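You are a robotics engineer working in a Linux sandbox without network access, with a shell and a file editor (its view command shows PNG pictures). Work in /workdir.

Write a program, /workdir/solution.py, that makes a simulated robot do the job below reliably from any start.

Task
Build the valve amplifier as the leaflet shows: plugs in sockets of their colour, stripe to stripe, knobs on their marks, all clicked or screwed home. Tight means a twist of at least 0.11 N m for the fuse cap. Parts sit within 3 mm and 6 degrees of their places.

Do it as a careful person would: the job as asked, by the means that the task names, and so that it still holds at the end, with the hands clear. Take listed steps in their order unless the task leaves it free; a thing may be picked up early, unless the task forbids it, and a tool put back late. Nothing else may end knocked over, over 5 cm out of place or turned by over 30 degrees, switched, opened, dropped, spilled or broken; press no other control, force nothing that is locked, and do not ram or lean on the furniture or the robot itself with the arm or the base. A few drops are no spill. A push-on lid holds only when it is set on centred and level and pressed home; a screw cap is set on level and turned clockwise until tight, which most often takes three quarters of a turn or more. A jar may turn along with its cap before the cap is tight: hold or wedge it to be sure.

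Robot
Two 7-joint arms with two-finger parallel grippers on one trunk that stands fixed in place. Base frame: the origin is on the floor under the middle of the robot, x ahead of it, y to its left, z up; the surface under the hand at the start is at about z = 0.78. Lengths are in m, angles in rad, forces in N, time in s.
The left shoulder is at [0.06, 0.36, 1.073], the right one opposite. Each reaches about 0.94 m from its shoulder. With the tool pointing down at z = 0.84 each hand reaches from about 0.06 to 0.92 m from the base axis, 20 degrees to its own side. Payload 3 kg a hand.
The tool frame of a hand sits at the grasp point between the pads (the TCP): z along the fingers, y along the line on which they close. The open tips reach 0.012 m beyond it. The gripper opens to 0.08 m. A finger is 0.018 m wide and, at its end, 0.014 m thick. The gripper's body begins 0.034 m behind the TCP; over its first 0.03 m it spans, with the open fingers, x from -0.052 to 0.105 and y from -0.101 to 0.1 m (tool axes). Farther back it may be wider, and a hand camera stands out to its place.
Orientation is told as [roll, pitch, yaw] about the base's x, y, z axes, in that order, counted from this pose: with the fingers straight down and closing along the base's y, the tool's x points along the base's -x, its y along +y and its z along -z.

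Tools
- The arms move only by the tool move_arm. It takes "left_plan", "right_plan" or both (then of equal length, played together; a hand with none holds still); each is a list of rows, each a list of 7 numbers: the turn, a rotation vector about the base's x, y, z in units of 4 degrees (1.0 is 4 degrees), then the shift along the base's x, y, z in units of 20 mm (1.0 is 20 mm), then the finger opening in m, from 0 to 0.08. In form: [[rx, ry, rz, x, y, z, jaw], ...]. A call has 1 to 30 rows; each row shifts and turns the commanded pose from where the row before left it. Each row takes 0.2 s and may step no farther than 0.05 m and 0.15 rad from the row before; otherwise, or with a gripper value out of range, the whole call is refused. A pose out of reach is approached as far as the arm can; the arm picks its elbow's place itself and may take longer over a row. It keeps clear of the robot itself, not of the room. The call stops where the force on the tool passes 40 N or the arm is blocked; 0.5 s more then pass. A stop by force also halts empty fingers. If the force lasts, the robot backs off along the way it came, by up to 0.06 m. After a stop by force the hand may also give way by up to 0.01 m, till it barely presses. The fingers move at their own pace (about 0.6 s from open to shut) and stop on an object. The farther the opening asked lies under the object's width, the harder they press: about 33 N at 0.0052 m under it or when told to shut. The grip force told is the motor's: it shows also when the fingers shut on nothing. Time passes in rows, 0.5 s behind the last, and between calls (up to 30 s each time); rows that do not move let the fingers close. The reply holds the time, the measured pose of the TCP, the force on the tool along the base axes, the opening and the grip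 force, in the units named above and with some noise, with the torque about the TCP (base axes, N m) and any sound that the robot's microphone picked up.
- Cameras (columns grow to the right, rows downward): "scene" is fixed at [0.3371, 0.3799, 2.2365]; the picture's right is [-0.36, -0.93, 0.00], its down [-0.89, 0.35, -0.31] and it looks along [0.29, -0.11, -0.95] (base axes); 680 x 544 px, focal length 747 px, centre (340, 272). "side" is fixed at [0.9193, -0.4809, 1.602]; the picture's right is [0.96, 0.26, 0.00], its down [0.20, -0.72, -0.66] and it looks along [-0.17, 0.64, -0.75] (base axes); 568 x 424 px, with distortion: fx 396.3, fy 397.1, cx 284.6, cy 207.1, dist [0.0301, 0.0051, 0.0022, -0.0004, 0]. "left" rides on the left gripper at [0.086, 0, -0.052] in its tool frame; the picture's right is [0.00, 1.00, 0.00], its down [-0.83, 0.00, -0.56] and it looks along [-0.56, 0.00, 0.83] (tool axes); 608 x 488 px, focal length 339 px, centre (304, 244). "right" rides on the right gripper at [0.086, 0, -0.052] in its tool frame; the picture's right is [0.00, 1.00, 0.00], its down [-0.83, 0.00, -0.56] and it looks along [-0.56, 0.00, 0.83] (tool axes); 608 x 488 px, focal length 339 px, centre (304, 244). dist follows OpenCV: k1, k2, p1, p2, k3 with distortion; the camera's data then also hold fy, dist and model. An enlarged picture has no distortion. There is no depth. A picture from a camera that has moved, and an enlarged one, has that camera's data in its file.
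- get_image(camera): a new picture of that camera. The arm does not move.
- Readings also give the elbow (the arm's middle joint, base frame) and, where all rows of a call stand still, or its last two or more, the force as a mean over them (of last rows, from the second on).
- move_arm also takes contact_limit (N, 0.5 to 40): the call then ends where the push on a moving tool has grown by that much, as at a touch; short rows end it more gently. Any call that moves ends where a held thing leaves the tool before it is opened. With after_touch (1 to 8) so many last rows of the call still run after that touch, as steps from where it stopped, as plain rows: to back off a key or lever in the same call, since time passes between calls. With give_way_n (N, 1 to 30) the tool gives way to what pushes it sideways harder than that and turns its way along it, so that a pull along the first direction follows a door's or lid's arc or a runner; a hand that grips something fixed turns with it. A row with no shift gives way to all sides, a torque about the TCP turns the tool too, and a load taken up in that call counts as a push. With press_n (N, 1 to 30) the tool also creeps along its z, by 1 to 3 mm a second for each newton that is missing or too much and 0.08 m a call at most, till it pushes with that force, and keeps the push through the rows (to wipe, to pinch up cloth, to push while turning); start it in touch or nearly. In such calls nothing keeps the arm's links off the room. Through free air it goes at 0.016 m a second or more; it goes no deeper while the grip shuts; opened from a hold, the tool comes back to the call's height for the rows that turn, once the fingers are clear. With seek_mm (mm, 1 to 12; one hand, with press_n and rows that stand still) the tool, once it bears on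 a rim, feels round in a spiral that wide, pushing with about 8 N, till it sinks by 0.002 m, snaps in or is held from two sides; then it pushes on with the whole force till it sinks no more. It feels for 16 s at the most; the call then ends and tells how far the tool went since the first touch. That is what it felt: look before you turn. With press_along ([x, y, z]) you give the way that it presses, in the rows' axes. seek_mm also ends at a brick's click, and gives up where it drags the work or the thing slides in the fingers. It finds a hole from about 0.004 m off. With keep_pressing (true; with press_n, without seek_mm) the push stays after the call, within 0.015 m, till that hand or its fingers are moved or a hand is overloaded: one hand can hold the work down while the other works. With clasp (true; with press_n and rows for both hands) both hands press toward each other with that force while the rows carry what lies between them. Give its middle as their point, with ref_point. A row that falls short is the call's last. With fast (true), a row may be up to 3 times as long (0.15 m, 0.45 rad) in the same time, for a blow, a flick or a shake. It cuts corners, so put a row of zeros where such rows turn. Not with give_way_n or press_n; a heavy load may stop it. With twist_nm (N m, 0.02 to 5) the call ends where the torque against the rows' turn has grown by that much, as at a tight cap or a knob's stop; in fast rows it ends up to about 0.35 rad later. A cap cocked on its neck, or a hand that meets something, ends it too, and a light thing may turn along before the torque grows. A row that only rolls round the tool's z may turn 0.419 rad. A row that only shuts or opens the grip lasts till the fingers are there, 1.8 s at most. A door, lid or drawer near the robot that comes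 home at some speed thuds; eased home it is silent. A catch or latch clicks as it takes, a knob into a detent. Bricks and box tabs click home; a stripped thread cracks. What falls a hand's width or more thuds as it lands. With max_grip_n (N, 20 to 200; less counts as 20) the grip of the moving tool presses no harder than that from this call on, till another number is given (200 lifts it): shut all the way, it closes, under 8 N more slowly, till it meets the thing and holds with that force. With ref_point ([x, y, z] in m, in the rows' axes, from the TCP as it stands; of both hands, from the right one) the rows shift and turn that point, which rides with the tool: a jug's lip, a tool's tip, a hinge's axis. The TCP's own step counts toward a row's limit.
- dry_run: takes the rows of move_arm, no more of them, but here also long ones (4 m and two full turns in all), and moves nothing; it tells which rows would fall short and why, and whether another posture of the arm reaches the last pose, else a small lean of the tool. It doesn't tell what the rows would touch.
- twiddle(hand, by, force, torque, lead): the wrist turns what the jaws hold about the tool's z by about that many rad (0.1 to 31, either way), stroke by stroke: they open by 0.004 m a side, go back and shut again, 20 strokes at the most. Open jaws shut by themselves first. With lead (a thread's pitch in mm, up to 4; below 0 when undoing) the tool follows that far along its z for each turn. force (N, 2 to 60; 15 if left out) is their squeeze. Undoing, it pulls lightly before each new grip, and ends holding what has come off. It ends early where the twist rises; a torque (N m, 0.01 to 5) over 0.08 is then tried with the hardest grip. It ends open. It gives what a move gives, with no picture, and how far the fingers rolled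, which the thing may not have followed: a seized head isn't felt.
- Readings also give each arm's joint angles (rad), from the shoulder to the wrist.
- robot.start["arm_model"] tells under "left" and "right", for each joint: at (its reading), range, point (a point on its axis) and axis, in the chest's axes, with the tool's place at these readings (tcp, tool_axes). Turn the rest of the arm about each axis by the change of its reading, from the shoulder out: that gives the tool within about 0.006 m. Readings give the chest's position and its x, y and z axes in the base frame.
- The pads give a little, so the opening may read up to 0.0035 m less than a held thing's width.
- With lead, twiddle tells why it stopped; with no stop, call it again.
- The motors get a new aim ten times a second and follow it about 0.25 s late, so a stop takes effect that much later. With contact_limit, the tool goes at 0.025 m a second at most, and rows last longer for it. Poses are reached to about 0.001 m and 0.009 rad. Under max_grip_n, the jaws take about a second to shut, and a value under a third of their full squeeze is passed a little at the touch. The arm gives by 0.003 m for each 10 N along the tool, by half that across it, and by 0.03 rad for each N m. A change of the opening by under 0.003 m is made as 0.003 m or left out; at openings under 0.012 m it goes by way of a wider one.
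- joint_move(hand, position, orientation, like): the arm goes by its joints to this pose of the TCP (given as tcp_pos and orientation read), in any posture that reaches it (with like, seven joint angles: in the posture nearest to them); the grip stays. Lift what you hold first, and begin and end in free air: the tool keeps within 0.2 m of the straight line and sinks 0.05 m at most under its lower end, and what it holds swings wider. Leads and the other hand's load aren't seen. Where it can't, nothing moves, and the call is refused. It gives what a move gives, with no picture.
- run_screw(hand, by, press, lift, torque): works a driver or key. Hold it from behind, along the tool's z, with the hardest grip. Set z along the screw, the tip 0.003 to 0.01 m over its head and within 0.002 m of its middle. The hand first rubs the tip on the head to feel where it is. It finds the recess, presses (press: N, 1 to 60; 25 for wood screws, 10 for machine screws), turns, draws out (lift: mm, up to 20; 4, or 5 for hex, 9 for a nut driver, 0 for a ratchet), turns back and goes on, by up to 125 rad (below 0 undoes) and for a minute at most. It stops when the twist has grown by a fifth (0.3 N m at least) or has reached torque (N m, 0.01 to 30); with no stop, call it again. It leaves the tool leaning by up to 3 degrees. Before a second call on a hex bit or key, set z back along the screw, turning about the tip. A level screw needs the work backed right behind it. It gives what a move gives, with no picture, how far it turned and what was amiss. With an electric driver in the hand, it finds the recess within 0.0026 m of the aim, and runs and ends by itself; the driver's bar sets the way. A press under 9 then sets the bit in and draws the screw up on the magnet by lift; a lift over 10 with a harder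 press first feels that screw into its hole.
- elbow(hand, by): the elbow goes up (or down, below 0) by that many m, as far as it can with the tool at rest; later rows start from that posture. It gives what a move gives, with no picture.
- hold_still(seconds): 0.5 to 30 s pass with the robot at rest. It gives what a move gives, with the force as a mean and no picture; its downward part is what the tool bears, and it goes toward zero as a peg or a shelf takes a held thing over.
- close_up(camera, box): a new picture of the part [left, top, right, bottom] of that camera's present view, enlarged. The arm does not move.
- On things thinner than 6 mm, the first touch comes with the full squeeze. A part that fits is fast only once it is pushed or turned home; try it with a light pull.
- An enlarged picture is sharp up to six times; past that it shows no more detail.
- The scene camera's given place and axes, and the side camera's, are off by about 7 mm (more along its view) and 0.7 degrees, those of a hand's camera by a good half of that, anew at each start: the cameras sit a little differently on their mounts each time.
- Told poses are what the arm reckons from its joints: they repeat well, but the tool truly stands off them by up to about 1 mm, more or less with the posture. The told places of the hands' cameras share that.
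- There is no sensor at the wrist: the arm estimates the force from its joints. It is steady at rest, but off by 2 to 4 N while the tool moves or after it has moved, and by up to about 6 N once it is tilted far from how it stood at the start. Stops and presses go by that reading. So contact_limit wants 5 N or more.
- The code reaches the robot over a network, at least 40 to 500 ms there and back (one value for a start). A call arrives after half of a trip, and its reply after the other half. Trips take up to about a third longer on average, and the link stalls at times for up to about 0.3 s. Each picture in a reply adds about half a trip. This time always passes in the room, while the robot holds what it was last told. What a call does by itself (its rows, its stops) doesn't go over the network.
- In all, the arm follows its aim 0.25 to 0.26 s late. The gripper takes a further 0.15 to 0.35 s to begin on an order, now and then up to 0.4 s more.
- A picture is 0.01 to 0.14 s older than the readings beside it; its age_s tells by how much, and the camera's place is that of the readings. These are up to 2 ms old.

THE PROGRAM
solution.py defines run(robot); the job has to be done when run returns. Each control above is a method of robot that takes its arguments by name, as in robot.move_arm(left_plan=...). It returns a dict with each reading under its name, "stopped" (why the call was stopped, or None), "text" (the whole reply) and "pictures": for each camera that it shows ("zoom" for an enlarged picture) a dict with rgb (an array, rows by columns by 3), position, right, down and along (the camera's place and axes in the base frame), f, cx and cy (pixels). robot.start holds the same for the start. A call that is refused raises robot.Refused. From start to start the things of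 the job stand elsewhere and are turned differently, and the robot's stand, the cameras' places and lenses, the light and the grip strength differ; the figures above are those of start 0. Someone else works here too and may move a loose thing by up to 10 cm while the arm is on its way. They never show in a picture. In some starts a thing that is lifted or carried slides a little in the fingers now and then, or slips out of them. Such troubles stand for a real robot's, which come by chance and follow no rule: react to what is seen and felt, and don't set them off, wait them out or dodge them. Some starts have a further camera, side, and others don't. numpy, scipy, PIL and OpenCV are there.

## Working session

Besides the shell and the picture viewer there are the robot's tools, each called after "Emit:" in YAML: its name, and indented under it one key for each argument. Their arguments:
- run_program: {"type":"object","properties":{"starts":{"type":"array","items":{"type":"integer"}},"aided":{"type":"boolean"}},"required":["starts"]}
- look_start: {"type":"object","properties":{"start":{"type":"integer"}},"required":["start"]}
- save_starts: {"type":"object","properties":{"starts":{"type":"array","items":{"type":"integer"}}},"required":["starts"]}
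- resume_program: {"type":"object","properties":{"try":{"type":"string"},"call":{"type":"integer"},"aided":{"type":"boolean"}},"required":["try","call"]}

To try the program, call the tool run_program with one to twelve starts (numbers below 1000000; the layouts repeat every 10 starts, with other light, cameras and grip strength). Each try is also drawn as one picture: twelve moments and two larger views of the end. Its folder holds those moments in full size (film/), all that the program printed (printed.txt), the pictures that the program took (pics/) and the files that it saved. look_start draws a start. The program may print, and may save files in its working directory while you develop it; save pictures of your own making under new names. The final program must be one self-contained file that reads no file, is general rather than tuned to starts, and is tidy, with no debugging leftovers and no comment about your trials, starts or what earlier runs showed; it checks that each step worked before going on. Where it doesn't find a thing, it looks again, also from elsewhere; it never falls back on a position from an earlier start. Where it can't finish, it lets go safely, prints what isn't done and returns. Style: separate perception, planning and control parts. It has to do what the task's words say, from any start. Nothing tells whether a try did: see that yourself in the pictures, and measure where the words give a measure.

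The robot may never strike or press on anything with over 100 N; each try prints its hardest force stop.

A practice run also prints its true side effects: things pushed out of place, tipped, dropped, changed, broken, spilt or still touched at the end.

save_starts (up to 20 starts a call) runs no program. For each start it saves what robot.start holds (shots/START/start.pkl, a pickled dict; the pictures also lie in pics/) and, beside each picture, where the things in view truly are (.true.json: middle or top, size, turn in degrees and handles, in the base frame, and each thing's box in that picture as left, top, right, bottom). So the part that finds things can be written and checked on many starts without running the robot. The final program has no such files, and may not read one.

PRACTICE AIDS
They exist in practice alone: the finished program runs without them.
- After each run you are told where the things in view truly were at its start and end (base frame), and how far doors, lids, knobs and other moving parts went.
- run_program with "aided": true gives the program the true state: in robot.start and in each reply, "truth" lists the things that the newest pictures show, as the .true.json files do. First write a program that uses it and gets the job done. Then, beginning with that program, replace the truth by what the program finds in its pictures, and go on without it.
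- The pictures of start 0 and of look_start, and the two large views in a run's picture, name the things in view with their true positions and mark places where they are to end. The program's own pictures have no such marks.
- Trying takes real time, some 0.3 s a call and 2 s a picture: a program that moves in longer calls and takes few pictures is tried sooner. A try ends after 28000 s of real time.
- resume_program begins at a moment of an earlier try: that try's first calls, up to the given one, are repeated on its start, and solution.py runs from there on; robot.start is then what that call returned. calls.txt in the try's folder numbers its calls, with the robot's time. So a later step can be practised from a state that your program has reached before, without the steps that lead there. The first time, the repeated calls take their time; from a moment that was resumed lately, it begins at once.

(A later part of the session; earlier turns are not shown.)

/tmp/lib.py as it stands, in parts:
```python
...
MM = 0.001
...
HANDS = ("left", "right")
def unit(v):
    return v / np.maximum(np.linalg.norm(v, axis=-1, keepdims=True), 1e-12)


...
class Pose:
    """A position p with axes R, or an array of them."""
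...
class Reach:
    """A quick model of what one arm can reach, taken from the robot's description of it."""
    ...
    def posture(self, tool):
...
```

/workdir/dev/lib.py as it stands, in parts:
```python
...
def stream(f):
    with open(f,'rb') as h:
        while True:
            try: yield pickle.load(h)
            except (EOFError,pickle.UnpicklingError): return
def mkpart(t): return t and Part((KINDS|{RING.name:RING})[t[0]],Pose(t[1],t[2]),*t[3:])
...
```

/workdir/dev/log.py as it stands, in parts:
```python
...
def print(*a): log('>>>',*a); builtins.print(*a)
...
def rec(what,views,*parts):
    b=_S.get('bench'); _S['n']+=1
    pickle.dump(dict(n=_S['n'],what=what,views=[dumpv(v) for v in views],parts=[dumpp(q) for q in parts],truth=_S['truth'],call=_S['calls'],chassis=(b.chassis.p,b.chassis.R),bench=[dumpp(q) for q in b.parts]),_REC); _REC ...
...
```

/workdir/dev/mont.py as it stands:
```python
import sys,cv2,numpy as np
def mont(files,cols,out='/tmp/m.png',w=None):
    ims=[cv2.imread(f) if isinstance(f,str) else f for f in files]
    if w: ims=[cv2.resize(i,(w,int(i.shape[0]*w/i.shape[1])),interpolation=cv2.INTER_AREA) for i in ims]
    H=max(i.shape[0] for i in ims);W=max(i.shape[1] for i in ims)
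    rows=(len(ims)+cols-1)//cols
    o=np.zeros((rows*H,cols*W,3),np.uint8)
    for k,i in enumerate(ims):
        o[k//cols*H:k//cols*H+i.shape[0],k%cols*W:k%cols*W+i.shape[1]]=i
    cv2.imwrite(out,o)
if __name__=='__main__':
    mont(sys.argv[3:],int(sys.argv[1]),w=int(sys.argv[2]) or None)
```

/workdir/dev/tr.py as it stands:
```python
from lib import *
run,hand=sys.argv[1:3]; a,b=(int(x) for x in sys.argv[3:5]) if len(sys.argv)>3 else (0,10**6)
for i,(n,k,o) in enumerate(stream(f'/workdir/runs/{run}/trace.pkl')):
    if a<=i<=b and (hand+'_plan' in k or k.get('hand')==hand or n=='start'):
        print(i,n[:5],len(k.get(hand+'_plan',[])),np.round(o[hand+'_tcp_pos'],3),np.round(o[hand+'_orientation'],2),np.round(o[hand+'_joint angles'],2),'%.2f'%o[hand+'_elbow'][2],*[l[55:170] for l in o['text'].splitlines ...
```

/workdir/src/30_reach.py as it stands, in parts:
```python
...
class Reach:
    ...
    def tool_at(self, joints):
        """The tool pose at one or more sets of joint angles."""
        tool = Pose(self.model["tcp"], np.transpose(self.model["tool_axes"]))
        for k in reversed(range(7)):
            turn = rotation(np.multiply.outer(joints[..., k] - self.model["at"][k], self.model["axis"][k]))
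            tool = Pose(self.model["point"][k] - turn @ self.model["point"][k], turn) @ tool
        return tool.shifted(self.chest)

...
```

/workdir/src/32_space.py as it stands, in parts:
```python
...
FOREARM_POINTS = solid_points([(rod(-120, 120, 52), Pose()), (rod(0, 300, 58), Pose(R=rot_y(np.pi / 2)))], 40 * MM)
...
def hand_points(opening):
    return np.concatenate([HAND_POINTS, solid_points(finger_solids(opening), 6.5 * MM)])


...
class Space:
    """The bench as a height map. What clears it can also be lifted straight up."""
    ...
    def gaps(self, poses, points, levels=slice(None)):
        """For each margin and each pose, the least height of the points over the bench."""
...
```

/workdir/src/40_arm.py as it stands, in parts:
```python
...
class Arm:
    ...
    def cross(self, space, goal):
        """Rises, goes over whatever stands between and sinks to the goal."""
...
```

Emit:
run_program:
  starts: [22,23,24,25,27,28]
  aided: true

```text
start 22: the program ran to its end; ended at 2433 s after 1149 calls; force stops 0; side effects: none; picture: runs/020_start22/film.png
truly, at the start (base frame, m): transformer cover middle [0.922, -0.154, 0.814], turned -40.0 degrees; transformer cover middle [0.567, -0.119, 0.814], turned 152.0 degrees; transformer cover middle [0.895, 0.245, 0.814], turned -62.0 degrees; valve shield middle [0.735, -0.085, 0.816], turned 92.0 degrees; valve shield middle [0.618, -0.3, 0.816], turned -47.0 degrees; power valve middle [0.794, 0.573, 0.803], turned -97.0 degrees; power valve middle [0.588, 0.422, 0.803], turned -110.0 degrees; power valve middle [0.72, 0.452, 0.803], turned -161.0 degrees; power valve middle [0.549, 0.583, 0.803], turned -162.0 degrees; rectifier valve middle [0.752, 0.385, 0.842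], turned -72.0 degrees; driver valve middle [0.561, 0.233, 0.803], turned 158.0 degrees; driver valve middle [0.646, 0.623, 0.797], turned 43.0 degrees; capacitor can middle [0.677, 0.385, 0.831], turned -66.0 degrees; capacitor can middle [0.571, 0.32, 0.804], turned -72.0 degrees; control knob middle [0.675, -0.117, 0.797], turned -4.0 degrees; control knob middle [0.657, -0.162, 0.797], turned -130.0 degrees
truly, at the end (base frame, m): transformer cover middle [0.807, 0.139, 0.86], turned 90.0 degrees; transformer cover middle [0.807, 0.271, 0.86], turned -90.0 degrees; transformer cover middle [0.806, 0.007, 0.86], turned -90.0 degrees; valve shield middle [0.666, 0.041, 0.862], turned -17.0 degrees; valve shield middle [0.668, 0.237, 0.862], turned 134.0 degrees; power valve middle [0.734, 0.212, 0.887], turned -89.0 degrees; power valve middle [0.734, 0.005, 0.887], turned -89.0 degrees; power valve middle [0.735, 0.275, 0.887], turned -88.0 degrees; power valve middle [0.734, 0.068, 0.887], turned -89.0 degrees; rectifier valve middle [0.734, 0.14, 0.887], turned -91.0 degrees; driver valve middle [0.667, 0.238, 0.872], turned -93.0 degrees; driver valve middle [0.666, 0.042, 0.871], turned -90.0 degrees; capacitor can middle [0.806, 0.204, 0.876], turned -89.0 degrees; capacitor can middle [0.806, 0.076, 0.876], turned -91.0 degrees; control knob middle [0.642, 0.173, 0.843], turned -92.0 degrees; control knob middle [0.66, 0.095, 0.844], turned -90.0 degrees
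Setback: the control knob does not sit right.
Setback: the control knob does not go in.
Setback: the control knob does not go in.
Setback: the control knob does not go in.
Not done: control knob.

start 23: the program ran to its end; ended at 2488 s after 969 calls; force stops 1, the hardest at 40 N; side effects: none; picture: runs/020_start23/film.png
truly, at the start (base frame, m): transformer cover middle [0.868, -0.193, 0.814], turned 154.0 degrees; transformer cover middle [0.887, -0.358, 0.814], turned 69.0 degrees; transformer cover middle [0.847, 0.32, 0.814], turned -85.0 degrees; valve shield middle [0.732, -0.21, 0.816], turned -90.0 degrees; valve shield middle [0.897, -0.286, 0.816], turned -88.0 degrees; power valve middle [0.548, 0.211, 0.803], turned -77.0 degrees; power valve middle [0.803, 0.579, 0.795], turned -119.0 degrees; power valve middle [0.699, 0.518, 0.8], turned 155.0 degrees; power valve middle [0.54, 0.446, 0.802], turned 111.0 degrees; rectifier valve middle [0.752, 0.285, 0.842], turned -72.0 degrees; driver valve middle [0.566, 0.336, 0.803], turned -180.0 degrees; driver valve middle [0.642, 0.454, 0.803], turned -12.0 degrees; capacitor can middle [0.677, 0.285, 0.831], turned -66.0 degrees; capacitor can middle [0.82, 0.391, 0.804], turned 43.0 degrees; control knob middle [0.645, -0.169, 0.797], turned 57.0 degrees; control knob middle [0.657, -0.262, 0.797], turned -130.0 degrees
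truly, at the end (base frame, m): transformer cover middle [0.807, -0.092, 0.86], turned -90.0 degrees; transformer cover middle [0.807, 0.039, 0.86], turned 90.0 degrees; transformer cover middle [0.807, 0.172, 0.86], turned -90.0 degrees; valve shield middle [0.667, -0.058, 0.862], turned -140.0 degrees; valve shield middle [0.667, 0.138, 0.862], turned -108.0 degrees; power valve middle [0.735, -0.032, 0.887], turned -90.0 degrees; power valve middle [0.735, -0.095, 0.887], turned -90.0 degrees; power valve middle [0.735, 0.112, 0.887], turned -90.0 degrees; power valve middle [0.735, 0.175, 0.887], turned -89.0 degrees; rectifier valve middle [0.736, 0.04, 0.888], turned -91.0 degrees; driver valve middle [0.667, 0.138, 0.871], turned -90.0 degrees; driver valve middle [0.667, -0.058, 0.871], turned -90.0 degrees; capacitor can middle [0.806, 0.104, 0.876], turned -90.0 degrees; capacitor can middle [0.806, -0.024, 0.876], turned -91.0 degrees; control knob middle [0.66, 0.085, 0.844], turned -89.0 degrees; control knob middle [0.66, -0.005, 0.844], turned -89.0 degrees
Setback: the control knob does not sit right.
Setback: the control knob does not sit right.
The amplifier is built.

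start 24: the program did not end by itself; ended at 599 s after 330 calls; force stops 0; side effects: none; picture: runs/020_start24/film.png
truly, at the start (base frame, m): transformer cover middle [0.91, -0.317, 0.814], turned -16.0 degrees; transformer cover middle [0.742, -0.469, 0.813], turned -172.0 degrees; transformer cover middle [0.902, 0.161, 0.814], turned 17.0 degrees; valve shield middle [0.782, -0.292, 0.816], turned -103.0 degrees; valve shield middle [0.551, -0.416, 0.816], turned 171.0 degrees; power valve middle [0.7, 0.441, 0.803], turned 151.0 degrees; power valve middle [0.536, 0.105, 0.803], turned 174.0 degrees; power valve middle [0.569, 0.164, 0.803], turned -153.0 degrees; power valve middle [0.662, 0.341, 0.803], turned -101.0 degrees; rectifier valve middle [0.787, 0.242, 0.807], turned 14.0 degrees; driver valve middle [0.558, 0.513, 0.795], turned -87.0 degrees; driver valve middle [0.787, 0.402, 0.803], turned 8.0 degrees; capacitor can middle [0.666, 0.268, 0.803], turned 101.0 degrees; capacitor can middle [0.644, 0.458, 0.801], turned 144.0 degrees; control knob middle [0.786, -0.238, 0.797], turned 72.0 degrees; control knob middle [0.644, -0.269, 0.797], turned 136.0 degrees
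truly, at the end (base frame, m): transformer cover middle [0.806, -0.01, 0.86], turned 91.0 degrees; transformer cover middle [0.807, -0.142, 0.86], turned -90.0 degrees; transformer cover middle [0.806, 0.122, 0.86], turned -90.0 degrees; valve shield middle [0.782, -0.292, 0.816], turned -103.0 degrees; valve shield middle [0.551, -0.416, 0.816], turned 171.0 degrees; power valve middle [0.7, 0.441, 0.803], turned 151.0 degrees; power valve middle [0.536, 0.105, 0.803], turned 174.0 degrees; power valve middle [0.569, 0.164, 0.803], turned -153.0 degrees; power valve middle [0.662, 0.341, 0.803], turned -101.0 degrees; rectifier valve middle [0.787, 0.242, 0.807], turned 14.0 degrees; driver valve middle [0.558, 0.513, 0.795], turned -87.0 degrees; driver valve middle [0.787, 0.402, 0.803], turned 8.0 degrees; capacitor can middle [0.766, 0.062, 0.85], turned -161.0 degrees; capacitor can middle [0.806, 0.054, 0.876], turned -90.0 degrees; control knob middle [0.786, -0.238, 0.797], turned 72.0 degrees; control knob middle [0.644, -0.269, 0.797], turned 136.0 degrees
Setback: the left arm was stopped on its way.
Setback: a capacitor can has not been found.
Setback: a capacitor can has not been found.

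start 25: the program ran to its end; ended at 2862 s after 1235 calls; force stops 0; side effects: none; picture: runs/020_start25/film.png
truly, at the start (base frame, m): transformer cover middle [0.9, -0.272, 0.814], turned -80.0 degrees; transformer cover middle [0.573, -0.129, 0.814], turned -2.0 degrees; transformer cover middle [0.9, 0.09, 0.814], turned 68.0 degrees; valve shield middle [0.732, -0.26, 0.816], turned -90.0 degrees; valve shield middle [0.856, -0.435, 0.816], turned 100.0 degrees; power valve middle [0.542, 0.266, 0.803], turned 7.0 degrees; power valve middle [0.873, 0.302, 0.803], turned -13.0 degrees; power valve middle [0.625, 0.336, 0.803], turned 81.0 degrees; power valve middle [0.63, 0.404, 0.803], turned 14.0 degrees; rectifier valve middle [0.752, 0.235, 0.842], turned -72.0 degrees; driver valve middle [0.575, 0.109, 0.803], turned 91.0 degrees; driver valve middle [0.72, 0.436, 0.802], turned 141.0 degrees; capacitor can middle [0.62, 0.206, 0.804], turned -69.0 degrees; capacitor can middle [0.825, 0.396, 0.804], turned 167.0 degrees; control knob middle [0.783, -0.284, 0.797], turned 34.0 degrees; control knob middle [0.657, -0.312, 0.797], turned -130.0 degrees
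truly, at the end (base frame, m): transformer cover middle [0.807, -0.01, 0.86], turned -90.0 degrees; transformer cover middle [0.806, -0.141, 0.86], turned -90.0 degrees; transformer cover middle [0.807, 0.122, 0.86], turned -90.0 degrees; valve shield middle [0.666, -0.109, 0.862], turned -128.0 degrees; valve shield middle [0.667, 0.088, 0.862], turned 88.0 degrees; power valve middle [0.735, 0.062, 0.887], turned -89.0 degrees; power valve middle [0.735, 0.125, 0.887], turned -90.0 degrees; power valve middle [0.736, -0.145, 0.888], turned -90.0 degrees; power valve middle [0.735, -0.082, 0.887], turned -92.0 degrees; rectifier valve middle [0.734, -0.01, 0.887], turned -91.0 degrees; driver valve middle [0.667, -0.108, 0.871], turned -90.0 degrees; driver valve middle [0.668, 0.088, 0.872], turned -90.0 degrees; capacitor can middle [0.806, -0.074, 0.876], turned -90.0 degrees; capacitor can middle [0.806, 0.054, 0.876], turned -90.0 degrees; control knob middle [0.66, -0.055, 0.844], turned -91.0 degrees; control knob middle [0.66, 0.035, 0.844], turned -90.0 degrees
Setback: no way was found to take a transformer cover.
Setback: the left arm was stopped on its way.
Setback: the right arm was stopped on its way.
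Setback: the control knob does not go in.
Setback: the control knob does not sit right.
Setback: the control knob does not sit right.
The amplifier is built.

start 27: the program ran to its end; ended at 2342 s after 1079 calls; force stops 0; side effects: none; picture: runs/020_start27/film.png
truly, at the start (base frame, m): transformer cover middle [0.928, -0.22, 0.814], turned -171.0 degrees; transformer cover middle [0.8, -0.27, 0.814], turned -85.0 degrees; transformer cover middle [0.951, 0.213, 0.814], turned -14.0 degrees; valve shield middle [0.82, -0.196, 0.816], turned 59.0 degrees; valve shield middle [0.599, -0.356, 0.816], turned -91.0 degrees; power valve middle [0.8, 0.391, 0.803], turned -114.0 degrees; power valve middle [0.641, 0.002, 0.803], turned -22.0 degrees; power valve middle [0.637, 0.485, 0.803], turned 176.0 degrees; power valve middle [0.645, 0.401, 0.814], turned 60.0 degrees; rectifier valve middle [0.802, 0.285, 0.842], turned -72.0 degrees; driver valve middle [0.758, 0.573, 0.795], turned 47.0 degrees; driver valve middle [0.631, 0.214, 0.803], turned -97.0 degrees; capacitor can middle [0.769, 0.301, 0.803], turned 0.0 degrees; capacitor can middle [0.589, 0.376, 0.803], turned -15.0 degrees; control knob middle [0.715, -0.176, 0.797], turned -171.0 degrees; control knob middle [0.707, -0.262, 0.797], turned -130.0 degrees
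truly, at the end (base frame, m): transformer cover middle [0.857, 0.172, 0.86], turned 90.0 degrees; transformer cover middle [0.857, -0.092, 0.86], turned -90.0 degrees; transformer cover middle [0.857, 0.041, 0.86], turned 90.0 degrees; valve shield middle [0.716, 0.138, 0.862], turned 149.0 degrees; valve shield middle [0.717, -0.059, 0.862], turned 90.0 degrees; power valve middle [0.785, -0.095, 0.887], turned -90.0 degrees; power valve middle [0.785, -0.032, 0.887], turned -88.0 degrees; power valve middle [0.785, 0.112, 0.887], turned -90.0 degrees; power valve middle [0.785, 0.175, 0.887], turned -89.0 degrees; rectifier valve middle [0.785, 0.04, 0.887], turned -90.0 degrees; driver valve middle [0.717, -0.058, 0.871], turned -90.0 degrees; driver valve middle [0.717, 0.138, 0.871], turned -91.0 degrees; capacitor can middle [0.856, 0.104, 0.876], turned -90.0 degrees; capacitor can middle [0.856, -0.024, 0.876], turned -90.0 degrees; control knob middle [0.71, -0.005, 0.844], turned -88.0 degrees; control knob middle [0.71, 0.04, 0.844], turned -90.0 degrees
Setback: the left arm was stopped on its way.
Setback: the control knob does not sit right.
The amplifier is built.

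start 28: the program ran to its end; ended at 2611 s after 1222 calls; force stops 0; side effects: vamp power3 broken; picture: runs/020_start28/film.png
truly, at the start (base frame, m): transformer cover middle [0.832, -0.11, 0.814], turned -83.0 degrees; transformer cover middle [0.895, -0.263, 0.814], turned 30.0 degrees; transformer cover middle [0.827, 0.391, 0.814], turned 12.0 degrees; valve shield middle [0.742, -0.114, 0.816], turned 95.0 degrees; valve shield middle [0.595, -0.276, 0.816], turned -36.0 degrees; power valve middle [0.705, 0.501, 0.811], turned 62.0 degrees; power valve middle [0.711, 0.622, 0.799], turned 30.0 degrees; power valve middle [0.552, 0.524, 0.803], turned 139.0 degrees; power valve middle [0.562, 0.443, 0.803], turned 178.0 degrees; rectifier valve middle [0.711, 0.377, 0.807], turned -12.0 degrees; driver valve middle [0.548, 0.186, 0.803], turned -175.0 degrees; driver valve middle [0.57, 0.667, 0.795], turned 151.0 degrees; capacitor can middle [0.637, 0.381, 0.804], turned 157.0 degrees; capacitor can middle [0.835, 0.502, 0.804], turned -132.0 degrees; control knob middle [0.657, -0.1, 0.797], turned -60.0 degrees; control knob middle [0.681, -0.165, 0.797], turned 7.0 degrees
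truly, at the end (base frame, m): transformer cover middle [0.807, 0.009, 0.86], turned -90.0 degrees; transformer cover middle [0.807, 0.14, 0.86], turned -90.0 degrees; transformer cover middle [0.806, 0.272, 0.86], turned 90.0 degrees; valve shield middle [0.665, 0.041, 0.862], turned 84.0 degrees; valve shield middle [0.665, 0.238, 0.862], turned -166.0 degrees; power valve middle [0.734, 0.275, 0.887], turned -88.0 degrees; power valve middle [0.788, -0.083, 0.803], turned 115.0 degrees; power valve middle [0.735, 0.212, 0.887], turned -88.0 degrees; power valve middle [18.271, 12.641, -59.972], turned 133.0 degrees; rectifier valve middle [0.702, 0.088, 0.853], turned 4.0 degrees; driver valve middle [0.666, 0.042, 0.871], turned -90.0 degrees; driver valve middle [0.667, 0.238, 0.871], turned -91.0 degrees; capacitor can middle [0.806, 0.076, 0.876], turned -90.0 degrees; capacitor can middle [0.806, 0.204, 0.876], turned -91.0 degrees; control knob middle [0.66, 0.185, 0.844], turned -89.0 degrees; control knob middle [0.66, 0.14, 0.844], turned -91.0 degrees
Setback: a rectifier valve is not where it was.
Setback: the left arm was stopped on its way.
Setback: a power valve has not been found.
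Setback: a power valve has not been found.
Setback: a power valve has not been found.
Setback: the control knob does not sit right.
Setback: the control knob does not sit right.
Setback: the control knob does not sit right.
Not done: power valve.
```

```bash
cd /workdir/dev; python an.py '020_start2[48]' 2 1 | cut -c1-190; grep -h "== step" ../runs/020_start*/log.txt | awk '{print $NF}' | sort -n | tail -3; tail -3 ../runs/020_start24/log.txt | cut -c1-150
```

```text
##### 020_start24  519 544 c296 >>> Setback: a capacitor c moves 7
c67 surveyed: missing ['driver valve'] rings 9
c169 taken 0.0309 0.031 36.8
c170 ! move_arm stopped in row 15 (left hand): the held thing left the tool; the commanded pose is now the measured one
c170 >>> Setback: the left arm was stopped on its way.
c211 surveyed: missing ['capacitor can', 'driver valve'] rings 9
c257 push True h-0.9 [-5.1 1.8 24. ]
c261 SEATED #28 True d0.4/-0.1 s0.53 M capacitor can ERR [-0.5 1.2 0.4] lean 0/0 yaw 0.1
c261 >>> Setback: a capacitor can has not been found.
c296 search #29 16 63 12s
c296 surveyed: missing ['capacitor can'] rings 9
c296 >>> Setback: a capacitor can has not been found.
##### 020_start28 4054 2611 c1222 end moves 36
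c339 plan 0s rectifier valve [0.677 0.456 0.853] left -> 0 tilt 0/0 cost 0.0 grip [0. 0. 87.]
c343 examine #49 2 REJECT from s0.00 rectifier valve [0.675 0.452 0.85 ] s0.06
c343 >>> Setback: a rectifier valve is not where it was.
c537 taken 0.0285 0.029 31.0
c538 ! move_arm stopped in row 12 (left hand): the held thing left the tool; the commanded pose is now the measured one
c538 >>> Setback: the left arm was stopped on its way.
c539 ! move_arm heard: crash
c574 surveyed: missing ['power valve'] rings 8
c653 push True h-0.9 [-1.2 0.1 18.1]
c657 SEATED #93 True d0.2/1.5 s0.40 M power valve ERR [-0.5 0.3 1.3] lean 0/0 yaw -2.0
c657 >>> Setback: a power valve has not been found.
c700 examine #96 2 REJECT from s0.23 power valve [0.827 0.735 0.803] s0.01
c700 surveyed: missing ['power valve'] rings 9
c700 >>> Setback: a power valve has not been found.
c734 search #97 16 48 9s
c734 surveyed: missing ['power valve'] rings 9
c734 >>> Setback: a power valve has not been found.
c776 surveyed: missing ['power valve'] rings 9
c911 ! joint_move heard: pop, pop
c996 SEATED #136 False d0.2/-7.8 s0.68 M control knob
c1001 examine #137 2 OK from s0.55 control knob [0.66 0.095 0.845] s0.63 M 1.00
c1001 >>> Setback: the control knob does not sit right.
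c1009 ! move_arm heard: pop
c1019 SEATED #140 False d0.6/-5.0 s0.70 M control knob
c1024 examine #141 2 OK from s0.63 control knob [0.66 0.095 0.845] s0.70 M 1.00
c1024 >>> Setback: the control knob does not sit right.
c1031 ! move_arm heard: pop
c1065 SEATED #148 False d0.8/6.2 s0.70 M control knob ERR [-0.4 0.2 0.6] lean 0/0 yaw -6.0
c1071 examine #149 2 OK from s0.66 control knob [0.66 0.186 0.845] s0.76 M 1.00 ERR [0.2 0.6 0.6] lean 0/0 yaw 0.2
c1071 >>> Setback: the control knob does not sit right.
c1078 ! move_arm heard: pop
c1222 >>> Not done: power valve.
1010
1010
1010
 519   544 c296 search #29 16 63 12s
 519   544 c296 surveyed: missing ['capacitor can'] rings 9
 519   544 c296 >>> Setback: a capacitor can has not been found.
```

```bash
cd /workdir/dev && grep -h "== step" ../runs/020_start2[37]/log.txt | awk '{printf "%s ",$NF}'; echo; sed 's/  */ /g' ../runs/020_start28/log.txt | awk '{c=substr($3,2)+0; if ((c>=325&&c<=343)||(c>=530&&c<=539)||(c>=898&&c<=925)) print}' | cut -d' ' -f3- | cut -c1-170; python tr.py 020_start28 left 905 914; python tr.py 020_start28 right 900 914; python tr.py 020_start28 left 536 539
```

```text
579 666 666 666 666 666 666 666 666 590 599 802 802 802 802 802 802 802 
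577 c325 confirm #47 True d1.9/0.0 s0.48 rectifier valve ERR [-0.7 0.7 0.5] lean 84/85
581 c327 lower False [0.8 0.6 0.6] [ 0.3 0.2 -0. ] [0.5 0.2 0.6] 0.047
583 c328 taken 0.0398 0.042 31.0
606 c334 held #48 s0.33/0.35 d [0.1 0.4 0.2] [-0.3 0.1 0. ] ERR [ 1.1 -1.5 0.5] lean 0/8 yaw -179.1 prior ERR [ 0.9 -2.1 0.3] lean 0/8 yaw -179.1
610 c336 lower True [0.2 0. 9.4] [ 0.1 -0.1 -0. ] [ 1.6 -0.7 1.6] 0.039
614 c339 plan 0s rectifier valve [0.677 0.456 0.853] left -> 0 tilt 0/0 cost 0.0 grip [ 0. 0. 87.]
c343 examine #49 2 REJECT from s0.00 rectifier valve [0.675 0.452 0.85 ] s0.06 
c343 >>> Setback: a rectifier valve is not where it was.
c531 examine #77 2 OK from s0.55 power valve [0.561 0.443 0.805] s0.59 ERR [-0.7 -0.3 1.9] lean 90/90
c531 plan 3s power valve [0.561 0.443 0.805] left -> ring tilt 50/40 cost 2.0 grip [-2. 0. 63.]
c533 confirm #78 True d0.3/0.0 s0.52 power valve ERR [-0.7 -0.3 1.9] lean 90/90
c536 lower False [0.4 0. 0.2] [-0.3 0.1 -0. ] [ 1.3 -0.9 2. ] 0.047
c537 taken 0.0285 0.029 31.0
c538 ! move_arm stopped in row 12 (left hand): the held thing left the tool; the commanded pose is now the measured one
c538 >>> Setback: the left arm was stopped on its way.
c539 ! move_arm heard: crash 
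c898 lower False [-0.2 -0.1 0.3] [ 0.2 0.2 -0. ] [ 1. 1.5 -2.2] 0.056
c899 taken 0.039 0.038 30.4
c901 held #120 s0.12/0.12 d [-0.2 0. -0.1] [0.2 0.4 0. ] M ERR [-0.9 0.2 0.1] lean 0/0 prior ERR [-0.9 0.2 0.2] lean 0/0
c904 lower True [ 0. -0.6 0.2] [-0. -0. -0.] [-0.4 0.5 -2.6] 0.0387
c908 SEATED #121 True d0.3/-0.0 s0.57 M valve shield ERR [-1.3 0.2 0.3] lean 0/0
c908 plan 1s valve shield [ 0.594 -0.276 0.816] left -> 1 tilt 15/15 cost 1.1 grip [-1. 1. 49.]
c911 ! joint_move heard: pop, pop 
c914 examine #122 2 OK from s0.57 valve shield [ 0.595 -0.275 0.816] s0.50 M 1.00 ERR [-0.1 0.7 0.3] lean 0/0
c914 plan 1s valve shield [ 0.595 -0.275 0.816] left -> 1 tilt 15/15 cost 1.1 grip [-1. 1. 49.]
c916 confirm #123 True d0.5/-0.0 s0.50 M valve shield ERR [-0.1 0.7 0.3] lean 0/0
c919 lower False [-0.3 -0.1 0.1] [-0.2 0. 0. ] [ 0.7 -1.5 0.3] 0.0558
c920 taken 0.0387 0.038 30.6
c922 held #124 s0.30/0.28 d [-0.1 -0. 0.6] [-0. 0.3 -0. ] M ERR [ 0.7 -0.1 0.6] lean 0/0 prior ERR [ 0.7 -0.1 0. ] lean 0/0
c925 lower True [0.9 0.2 0.4] [0.1 0.1 0.1] [-0.4 -0.1 2. ] 0.0387
910 move_ 1 [0.527 0.687 1.073] [-0.    0.    0.61] [-0.54  0.06 -0.08  1.98  0.01  1.09 -0.  ] 1.38
911 joint 0 [ 0.588 -0.263  0.901] [ 0.   -0.25 -1.05] [ 0.85  0.95  0.01  1.12  0.05  0.83 -0.22] 1.19
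913 joint 0 [ 0.569 -0.269  0.898] [-0.    0.24  2.88] [ 0.9   0.95  0.03  1.1  -0.22  0.9  -2.37] 1.19
900 move_ 11 [0.665 0.042 0.978] [ 0.   -0.   -0.18] [ 0.6   0.64 -0.02  1.37  0.02  1.12  0.75] 1.28
902 move_ 3 [0.666 0.042 0.97 ] [-0.   -0.01 -0.17] [ 0.61  0.65 -0.03  1.38  0.01  1.1   0.76] 1.27
903 move_ 2 [0.665 0.043 0.962] [-0.   -0.01 -0.17] [ 0.61  0.66 -0.02  1.39  0.01  1.09  0.76] 1.27
904 move_ 23 [0.665 0.042 0.884] [-0.   -0.01 -0.17] [ 0.6   0.76 -0.02  1.43  0.01  0.95  0.76] 1.25
905 move_ 1 [0.665 0.042 0.884] [-0.   -0.01 -0.17] [ 0.6   0.76 -0.02  1.43  0.01  0.95  0.76] 1.25
906 move_ 1 [0.665 0.042 0.884] [-0.   -0.01 -0.17] [ 0.6   0.76 -0.02  1.43  0.01  0.95  0.76] 1.25
907 move_ 8 [0.665 0.042 0.942] [-0.   -0.01 -0.17] [ 0.6   0.68 -0.02  1.41  0.01  1.05  0.76] 1.27
909 joint 0 [ 0.528 -0.686  1.073] [-0.    0.   -0.61] [-0.56  0.07 -0.04  1.98  0.    1.09  0.  ] 1.38
536 move_ 5 [0.561 0.422 0.807] [-0.    0.87 -1.63] [ 0.13  0.48 -0.03  2.24 -1.19  0.94 -0.54] 1.32
537 move_ 1 [0.56  0.422 0.807] [-0.    0.87 -1.63] [ 0.13  0.48 -0.03  2.24 -1.19  0.94 -0.54] 1.32
538 move_ 20 [0.588 0.489 0.898] [-0.37 -0.09 -2.01] [-0.32  0.4   0.13  1.94 -0.22  1.16 -2.09] 1.33
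539 move_ 1 [0.588 0.489 0.898] [-0.37 -0.09 -2.01] [-0.32  0.4   0.13  1.94 -0.22  1.16 -2.09] 1.33
```

```bash
cd /workdir/dev && python - <<'E'
import sys; sys.path.insert(0,'/workdir/dev'); sys.argv=['x']
from lib import *
T=list(stream('/workdir/runs/020_start28/trace.pkl')); s=T[0][2]; R=Reach(s['arm_model']['left'],s['chest position'])
for r in stream('/workdir/runs/020_start28/rec.pkl'):
    if r['n']==121: break
sp=Space(Pose(*r['chassis']),[mkpart(t) for t in r['bench']])
print(T[911][1],T[911][2]['time_s']-T[910][2]['time_s']); print([l for l in T[911][2]['text'].splitlines() if not l.startswith(('left','right','chest'))])
path=R.tool_at(np.linspace(T[910][2]['left_joint angles'],T[911][1]['like'],60))
g=sp.gaps(path,hand_points(.08)); gf=sp.gaps(R.posture(path).forearm,FOREARM_POINTS)
for k in range(24,60,3): print(k,path.p[k],(g[:,k]/MM).round(),(gf[:,k]/MM).round()[0])
print([(t[0][:5],t[1].round(3)) for t in r['bench'] if t[5] is not None and 'valve' in t[0]])
E
```

```text
{'hand': 'left', 'position': [0.5872141823437206, -0.2637062979267742, 0.9002082429963104], 'orientation': [0.0, -0.2443460952792058, -1.0471975511965976], 'like': [0.8622145437988362, 0.9484271459303585, 0.0, 1.1176370803414195, 0.059894448071805405, 0.8361300734459232, -0.21980752508226375]} 4.0
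['time_s: 1690.4', 'heard: pop, pop']
24 [0.7513 0.3638 1.0239] [116. 115. 115. 103.  77.] 284.0
27 [0.7631 0.3107 1.0154] [76. 69. 65. 62. 61.] 260.0
30 [0.7703 0.2559 1.0064] [78. 67. 58. 54. 52.] 243.0
33 [0.7727 0.2    0.997 ] [64. 58. 48. 45. 42.] 236.0
36 [0.7702 0.1433 0.9871] [59. 58. 58. 56. 34.] 202.0
39 [0.7627 0.0864 0.9769] [30. 28. 24. 22. 22.] 223.0
42 [0.7502 0.0297 0.9663] [57. 40. 39. 38. 16.] 210.0
45 [ 0.7326 -0.0262  0.9553] [76. 59. 59. 57. 45.] 213.0
48 [ 0.7101 -0.081   0.944 ] [93. 91. 91. 90. 87.] 185.0
51 [ 0.6827 -0.134   0.9324] [130. 130. 130. 114. 112.] 153.0
54 [ 0.6506 -0.1849  0.9205] [99. 99. 99. 99. 98.] 212.0
57 [ 0.614  -0.2332  0.9084] [53. 53. 53. 52. 51.] 244.0
[('recti', array([0.734, 0.14 , 0.846])), ('power', array([0.734, 0.068, 0.846])), ('power', array([0.734, 0.212, 0.846])), ('power', array([0.733, 0.275, 0.846])), ('drive', array([0.666, 0.042, 0.846])), ('drive', array([0.666, 0.238, 0.846])), ('valve', array([0.666, 0.042, 0.834]))]
```

```bash
cd /workdir/dev && cat > jm.py <<'E'
from lib import *
for f in sorted(glob.glob('/workdir/runs/%s/trace.pkl'%sys.argv[1])):
    T=list(stream(f)); s=T[0][2]; RR={h:Reach(s['arm_model'][h],s['chest position']) for h in HANDS}; D=[]; last=s
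    for i,(n,k,o) in enumerate(T):
        if n=='joint_move':
            h=k['hand']; a,b=np.array(last[h+'_joint angles']),np.array(o[h+'_joint angles']); P=RR[h].tool_at(np.linspace(a,b,40)).p
            u=unit(P[-1]-P[0]); dev=np.linalg.norm(np.cross(P-P[0],u),axis=1).max(); L=np.linalg.norm(np.diff(P,axis=0),axis=1).sum()
            D.append((i,o['time_s']-T[i-1][2]['time_s'],abs(a-b).max(),L,dev,min(P[0,2],P[-1,2])-P[:,2].min(),abs(b-k['like']).max(),T[i-1][0] in('move_arm','joint_move','get_image')))
        if 'left_width' in o: last=o
    D=np.array(D); E=D[D[:,7]>0]; print(f[-17:-10],len(D),'like dev',np.sort(D[:,6])[-3:].round(2))
    E=E[np.argsort(-E[:,3])]; print(' '.join('%.1fs/q%.1f/L%.2f/d%.2f'%tuple(e[1:5]) for e in E[[0,1,2,3,4,8,16,32,50,-8]]))
E
python jm.py '020*'
```

```text
Traceback (most recent call last):
  File "/workdir/dev/jm.py", line 8, in <module>
    D.append((i,o['time_s']-T[i-1][2]['time_s'],abs(a-b).max(),L,dev,min(P[0,2],P[-1,2])-P[:,2].min(),abs(b-k['like']).max(),T[i-1][0] in('move_arm','joint_move','get_image')))
                            ~~~~~~~~~^^^^^^^^^^
KeyError: 'time_s'
```

```bash
cd /workdir/dev && sed -i "s/T\[i-1\]\[2\]\['time_s'\]/last['time_s']/" jm.py && python jm.py '020*'
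```

```text
start22 241 like dev [0.21 0.22 0.22]
6.0s/q3.2/L1.01/d0.19 3.2s/q1.3/L0.97/d0.18 5.5s/q3.2/L0.87/d0.15 3.0s/q1.2/L0.86/d0.15 2.6s/q0.9/L0.84/d0.14 3.7s/q1.1/L0.75/d0.11 2.3s/q0.9/L0.60/d0.07 2.8s/q1.2/L0.27/d0.01 1.3s/q0.2/L0.19/d0.01 1.7s/q0.4/L0.01/d0.00
start23 168 like dev [0.17 0.17 0.18]
3.1s/q1.3/L1.10/d0.22 3.9s/q1.8/L1.05/d0.22 3.7s/q1.2/L0.98/d0.18 4.1s/q1.4/L0.96/d0.17 5.2s/q2.5/L0.90/d0.15 3.1s/q0.7/L0.62/d0.08 23.3s/q0.7/L0.44/d0.05 2.1s/q0.2/L0.16/d0.00 2.5s/q0.9/L0.06/d0.03 1.7s/q0.4/L0.02/d0.01
start24 121 like dev [0.12 0.13 0.16]
4.1s/q1.8/L1.06/d0.20 3.3s/q1.4/L0.84/d0.14 2.9s/q1.2/L0.82/d0.13 3.9s/q1.3/L0.80/d0.13 5.0s/q1.7/L0.77/d0.11 2.8s/q1.4/L0.68/d0.09 3.6s/q0.9/L0.54/d0.06 3.0s/q1.1/L0.21/d0.04 2.4s/q0.3/L0.16/d0.01 3.4s/q1.0/L0.09/d0.01
start25 252 like dev [0.19 0.21 0.23]
4.1s/q1.7/L1.05/d0.20 3.2s/q1.3/L1.05/d0.20 3.0s/q1.2/L1.00/d0.18 4.0s/q1.2/L0.90/d0.15 3.7s/q1.1/L0.90/d0.15 7.3s/q1.7/L0.75/d0.11 3.3s/q1.2/L0.61/d0.08 7.5s/q3.7/L0.30/d0.02 2.7s/q1.1/L0.21/d0.01 1.3s/q0.2/L0.01/d0.00
start27 204 like dev [0.13 0.16 0.2 ]
4.1s/q1.8/L1.12/d0.23 3.8s/q1.4/L1.12/d0.22 3.5s/q1.2/L1.05/d0.20 4.7s/q1.2/L0.89/d0.15 5.6s/q3.0/L0.89/d0.15 3.9s/q1.4/L0.68/d0.09 2.3s/q0.7/L0.53/d0.06 4.0s/q2.3/L0.21/d0.02 2.8s/q1.4/L0.16/d0.01 2.1s/q0.8/L0.02/d0.01
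start28 302 like dev [0.22 0.22 0.22]
4.0s/q1.4/L1.09/d0.22 5.9s/q3.2/L1.01/d0.19 3.4s/q1.5/L0.97/d0.18 3.7s/q1.3/L0.90/d0.16 3.1s/q1.6/L0.87/d0.15 3.1s/q1.2/L0.84/d0.14 2.9s/q1.0/L0.67/d0.10 2.2s/q0.7/L0.40/d0.04 8.7s/q2.7/L0.20/d0.02 1.8s/q0.5/L0.01/d0.01
```

```bash
cd /workdir/dev && cat > slips.py <<'E'
from lib import *
for f in sorted(glob.glob('/workdir/runs/%s/trace.pkl'%sys.argv[1])):
    T=list(stream(f)); grips=0
    for i,(n,k,o) in enumerate(T):
        h='left' if 'left_plan' in k else 'right'
        if n=='move_arm' and len(k[h+'_plan'])==1 and k[h+'_plan'][0][6]==0 and T[i-1][2].get(h+'_grasp_force',99)<5: grips+=1
        if 'left the tool' in (o.get('stopped') or ''):
            print(f[-21:-10],i,'grip',grips,len(k[h+'_plan']),[l[:18] for l in o['text'].splitlines() if 'stopped' in l],T[i-1][2].get(h+'_tcp_pos'),o[h+'_tcp_pos'],T[i-1][2].get(h+'_width'),o[h+'_width'],[(round(T[j][2].get('time_s',0)-o['time_s'],1),l) for j in range(i,i+4) for l in T[j][2]['text'].splitlines() if 'heard' in l])
E
python slips.py '0[12]*'; python an.py '020_start2[57]' 1 0 | cut -c1-150 | head -40
```

```text
/018_start0 219 grip 8 30 ['stopped in row 6 ('] [0.6755, 0.4335, 0.8621] [0.6825, 0.4249, 0.9075] 0.0305 0.0 []
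/018_start9 500 grip 18 26 ['stopped in row 5 ('] [0.602, 0.6041, 0.8822] [0.6117, 0.5909, 0.912] 0.0288 0.0 []
020_start24 170 grip 5 18 ['stopped in row 15 '] [0.6018, 0.2359, 0.8641] [0.7749, 0.0814, 0.9789] 0.0309 0.0 []
020_start25 405 grip 14 27 ['stopped in row 5 ('] [0.7531, 0.3753, 0.8807] [0.7526, 0.3706, 0.9116] 0.0286 0.0 []
020_start25 779 grip 27 21 ['stopped in row 5 ('] [0.8546, -0.4351, 0.8379] [0.8263, -0.3574, 0.8593] 0.0374 0.0 []
020_start27 369 grip 14 14 ['stopped in row 4 ('] [0.8016, 0.2854, 0.8885] [0.8007, 0.2754, 0.9219] 0.0309 0.0 []
020_start28 538 grip 16 20 ['stopped in row 12 '] [0.5605, 0.422, 0.8074] [0.5879, 0.4894, 0.8983] 0.0285 0.0 [(1.4, 'heard: crash')]
##### 020_start25 4594 2862 c1235 end moves 37
c109 plan 4s None
c109 >>> Setback: no way was found to take a transformer cover.
c405 ! move_arm stopped in row 5 (left hand): the held thing left the tool; the commanded pose is now the measured one
c405 >>> Setback: the left arm was stopped on its way.
c779 ! move_arm stopped in row 5 (right hand): the held thing left the tool; the commanded pose is now the measured one
c779 >>> Setback: the right arm was stopped on its way.
c921 lower True [-0. -0.4 0.5] [-0. -0.3 0.3] [0. 0.7 -3.2] 0.0195
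c924 >>> Setback: the control knob does not go in.
c1023 examine #142 2 OK from s0.79 control knob [0.661 -0.054 0.844] s0.79 M 1.00 ERR [0.6 0.5 0.1] lean 0/0 yaw -0.3
c1023 >>> Setback: the control knob does not sit right.
c1030 ! move_arm heard: pop
c1045 examine #146 2 OK from s0.79 control knob [0.66 -0.054 0.844] s0.78 M 1.00 ERR [0.5 0.6 0.1] lean 0/0 yaw -0.1
c1045 >>> Setback: the control knob does not sit right.
c1052 ! move_arm heard: pop
c1235 >>> The amplifier is built.
##### 020_start27 3914 2342 c1079 end moves 37
c369 ! move_arm stopped in row 4 (left hand): the held thing left the tool; the commanded pose is now the measured one
c369 >>> Setback: the left arm was stopped on its way.
c866 examine #128 2 OK from s0.82 control knob [0.71 0.085 0.844] s0.73 M 1.00
c866 >>> Setback: the control knob does not sit right.
c874 ! move_arm heard: pop
c1079 >>> The amplifier is built.
```

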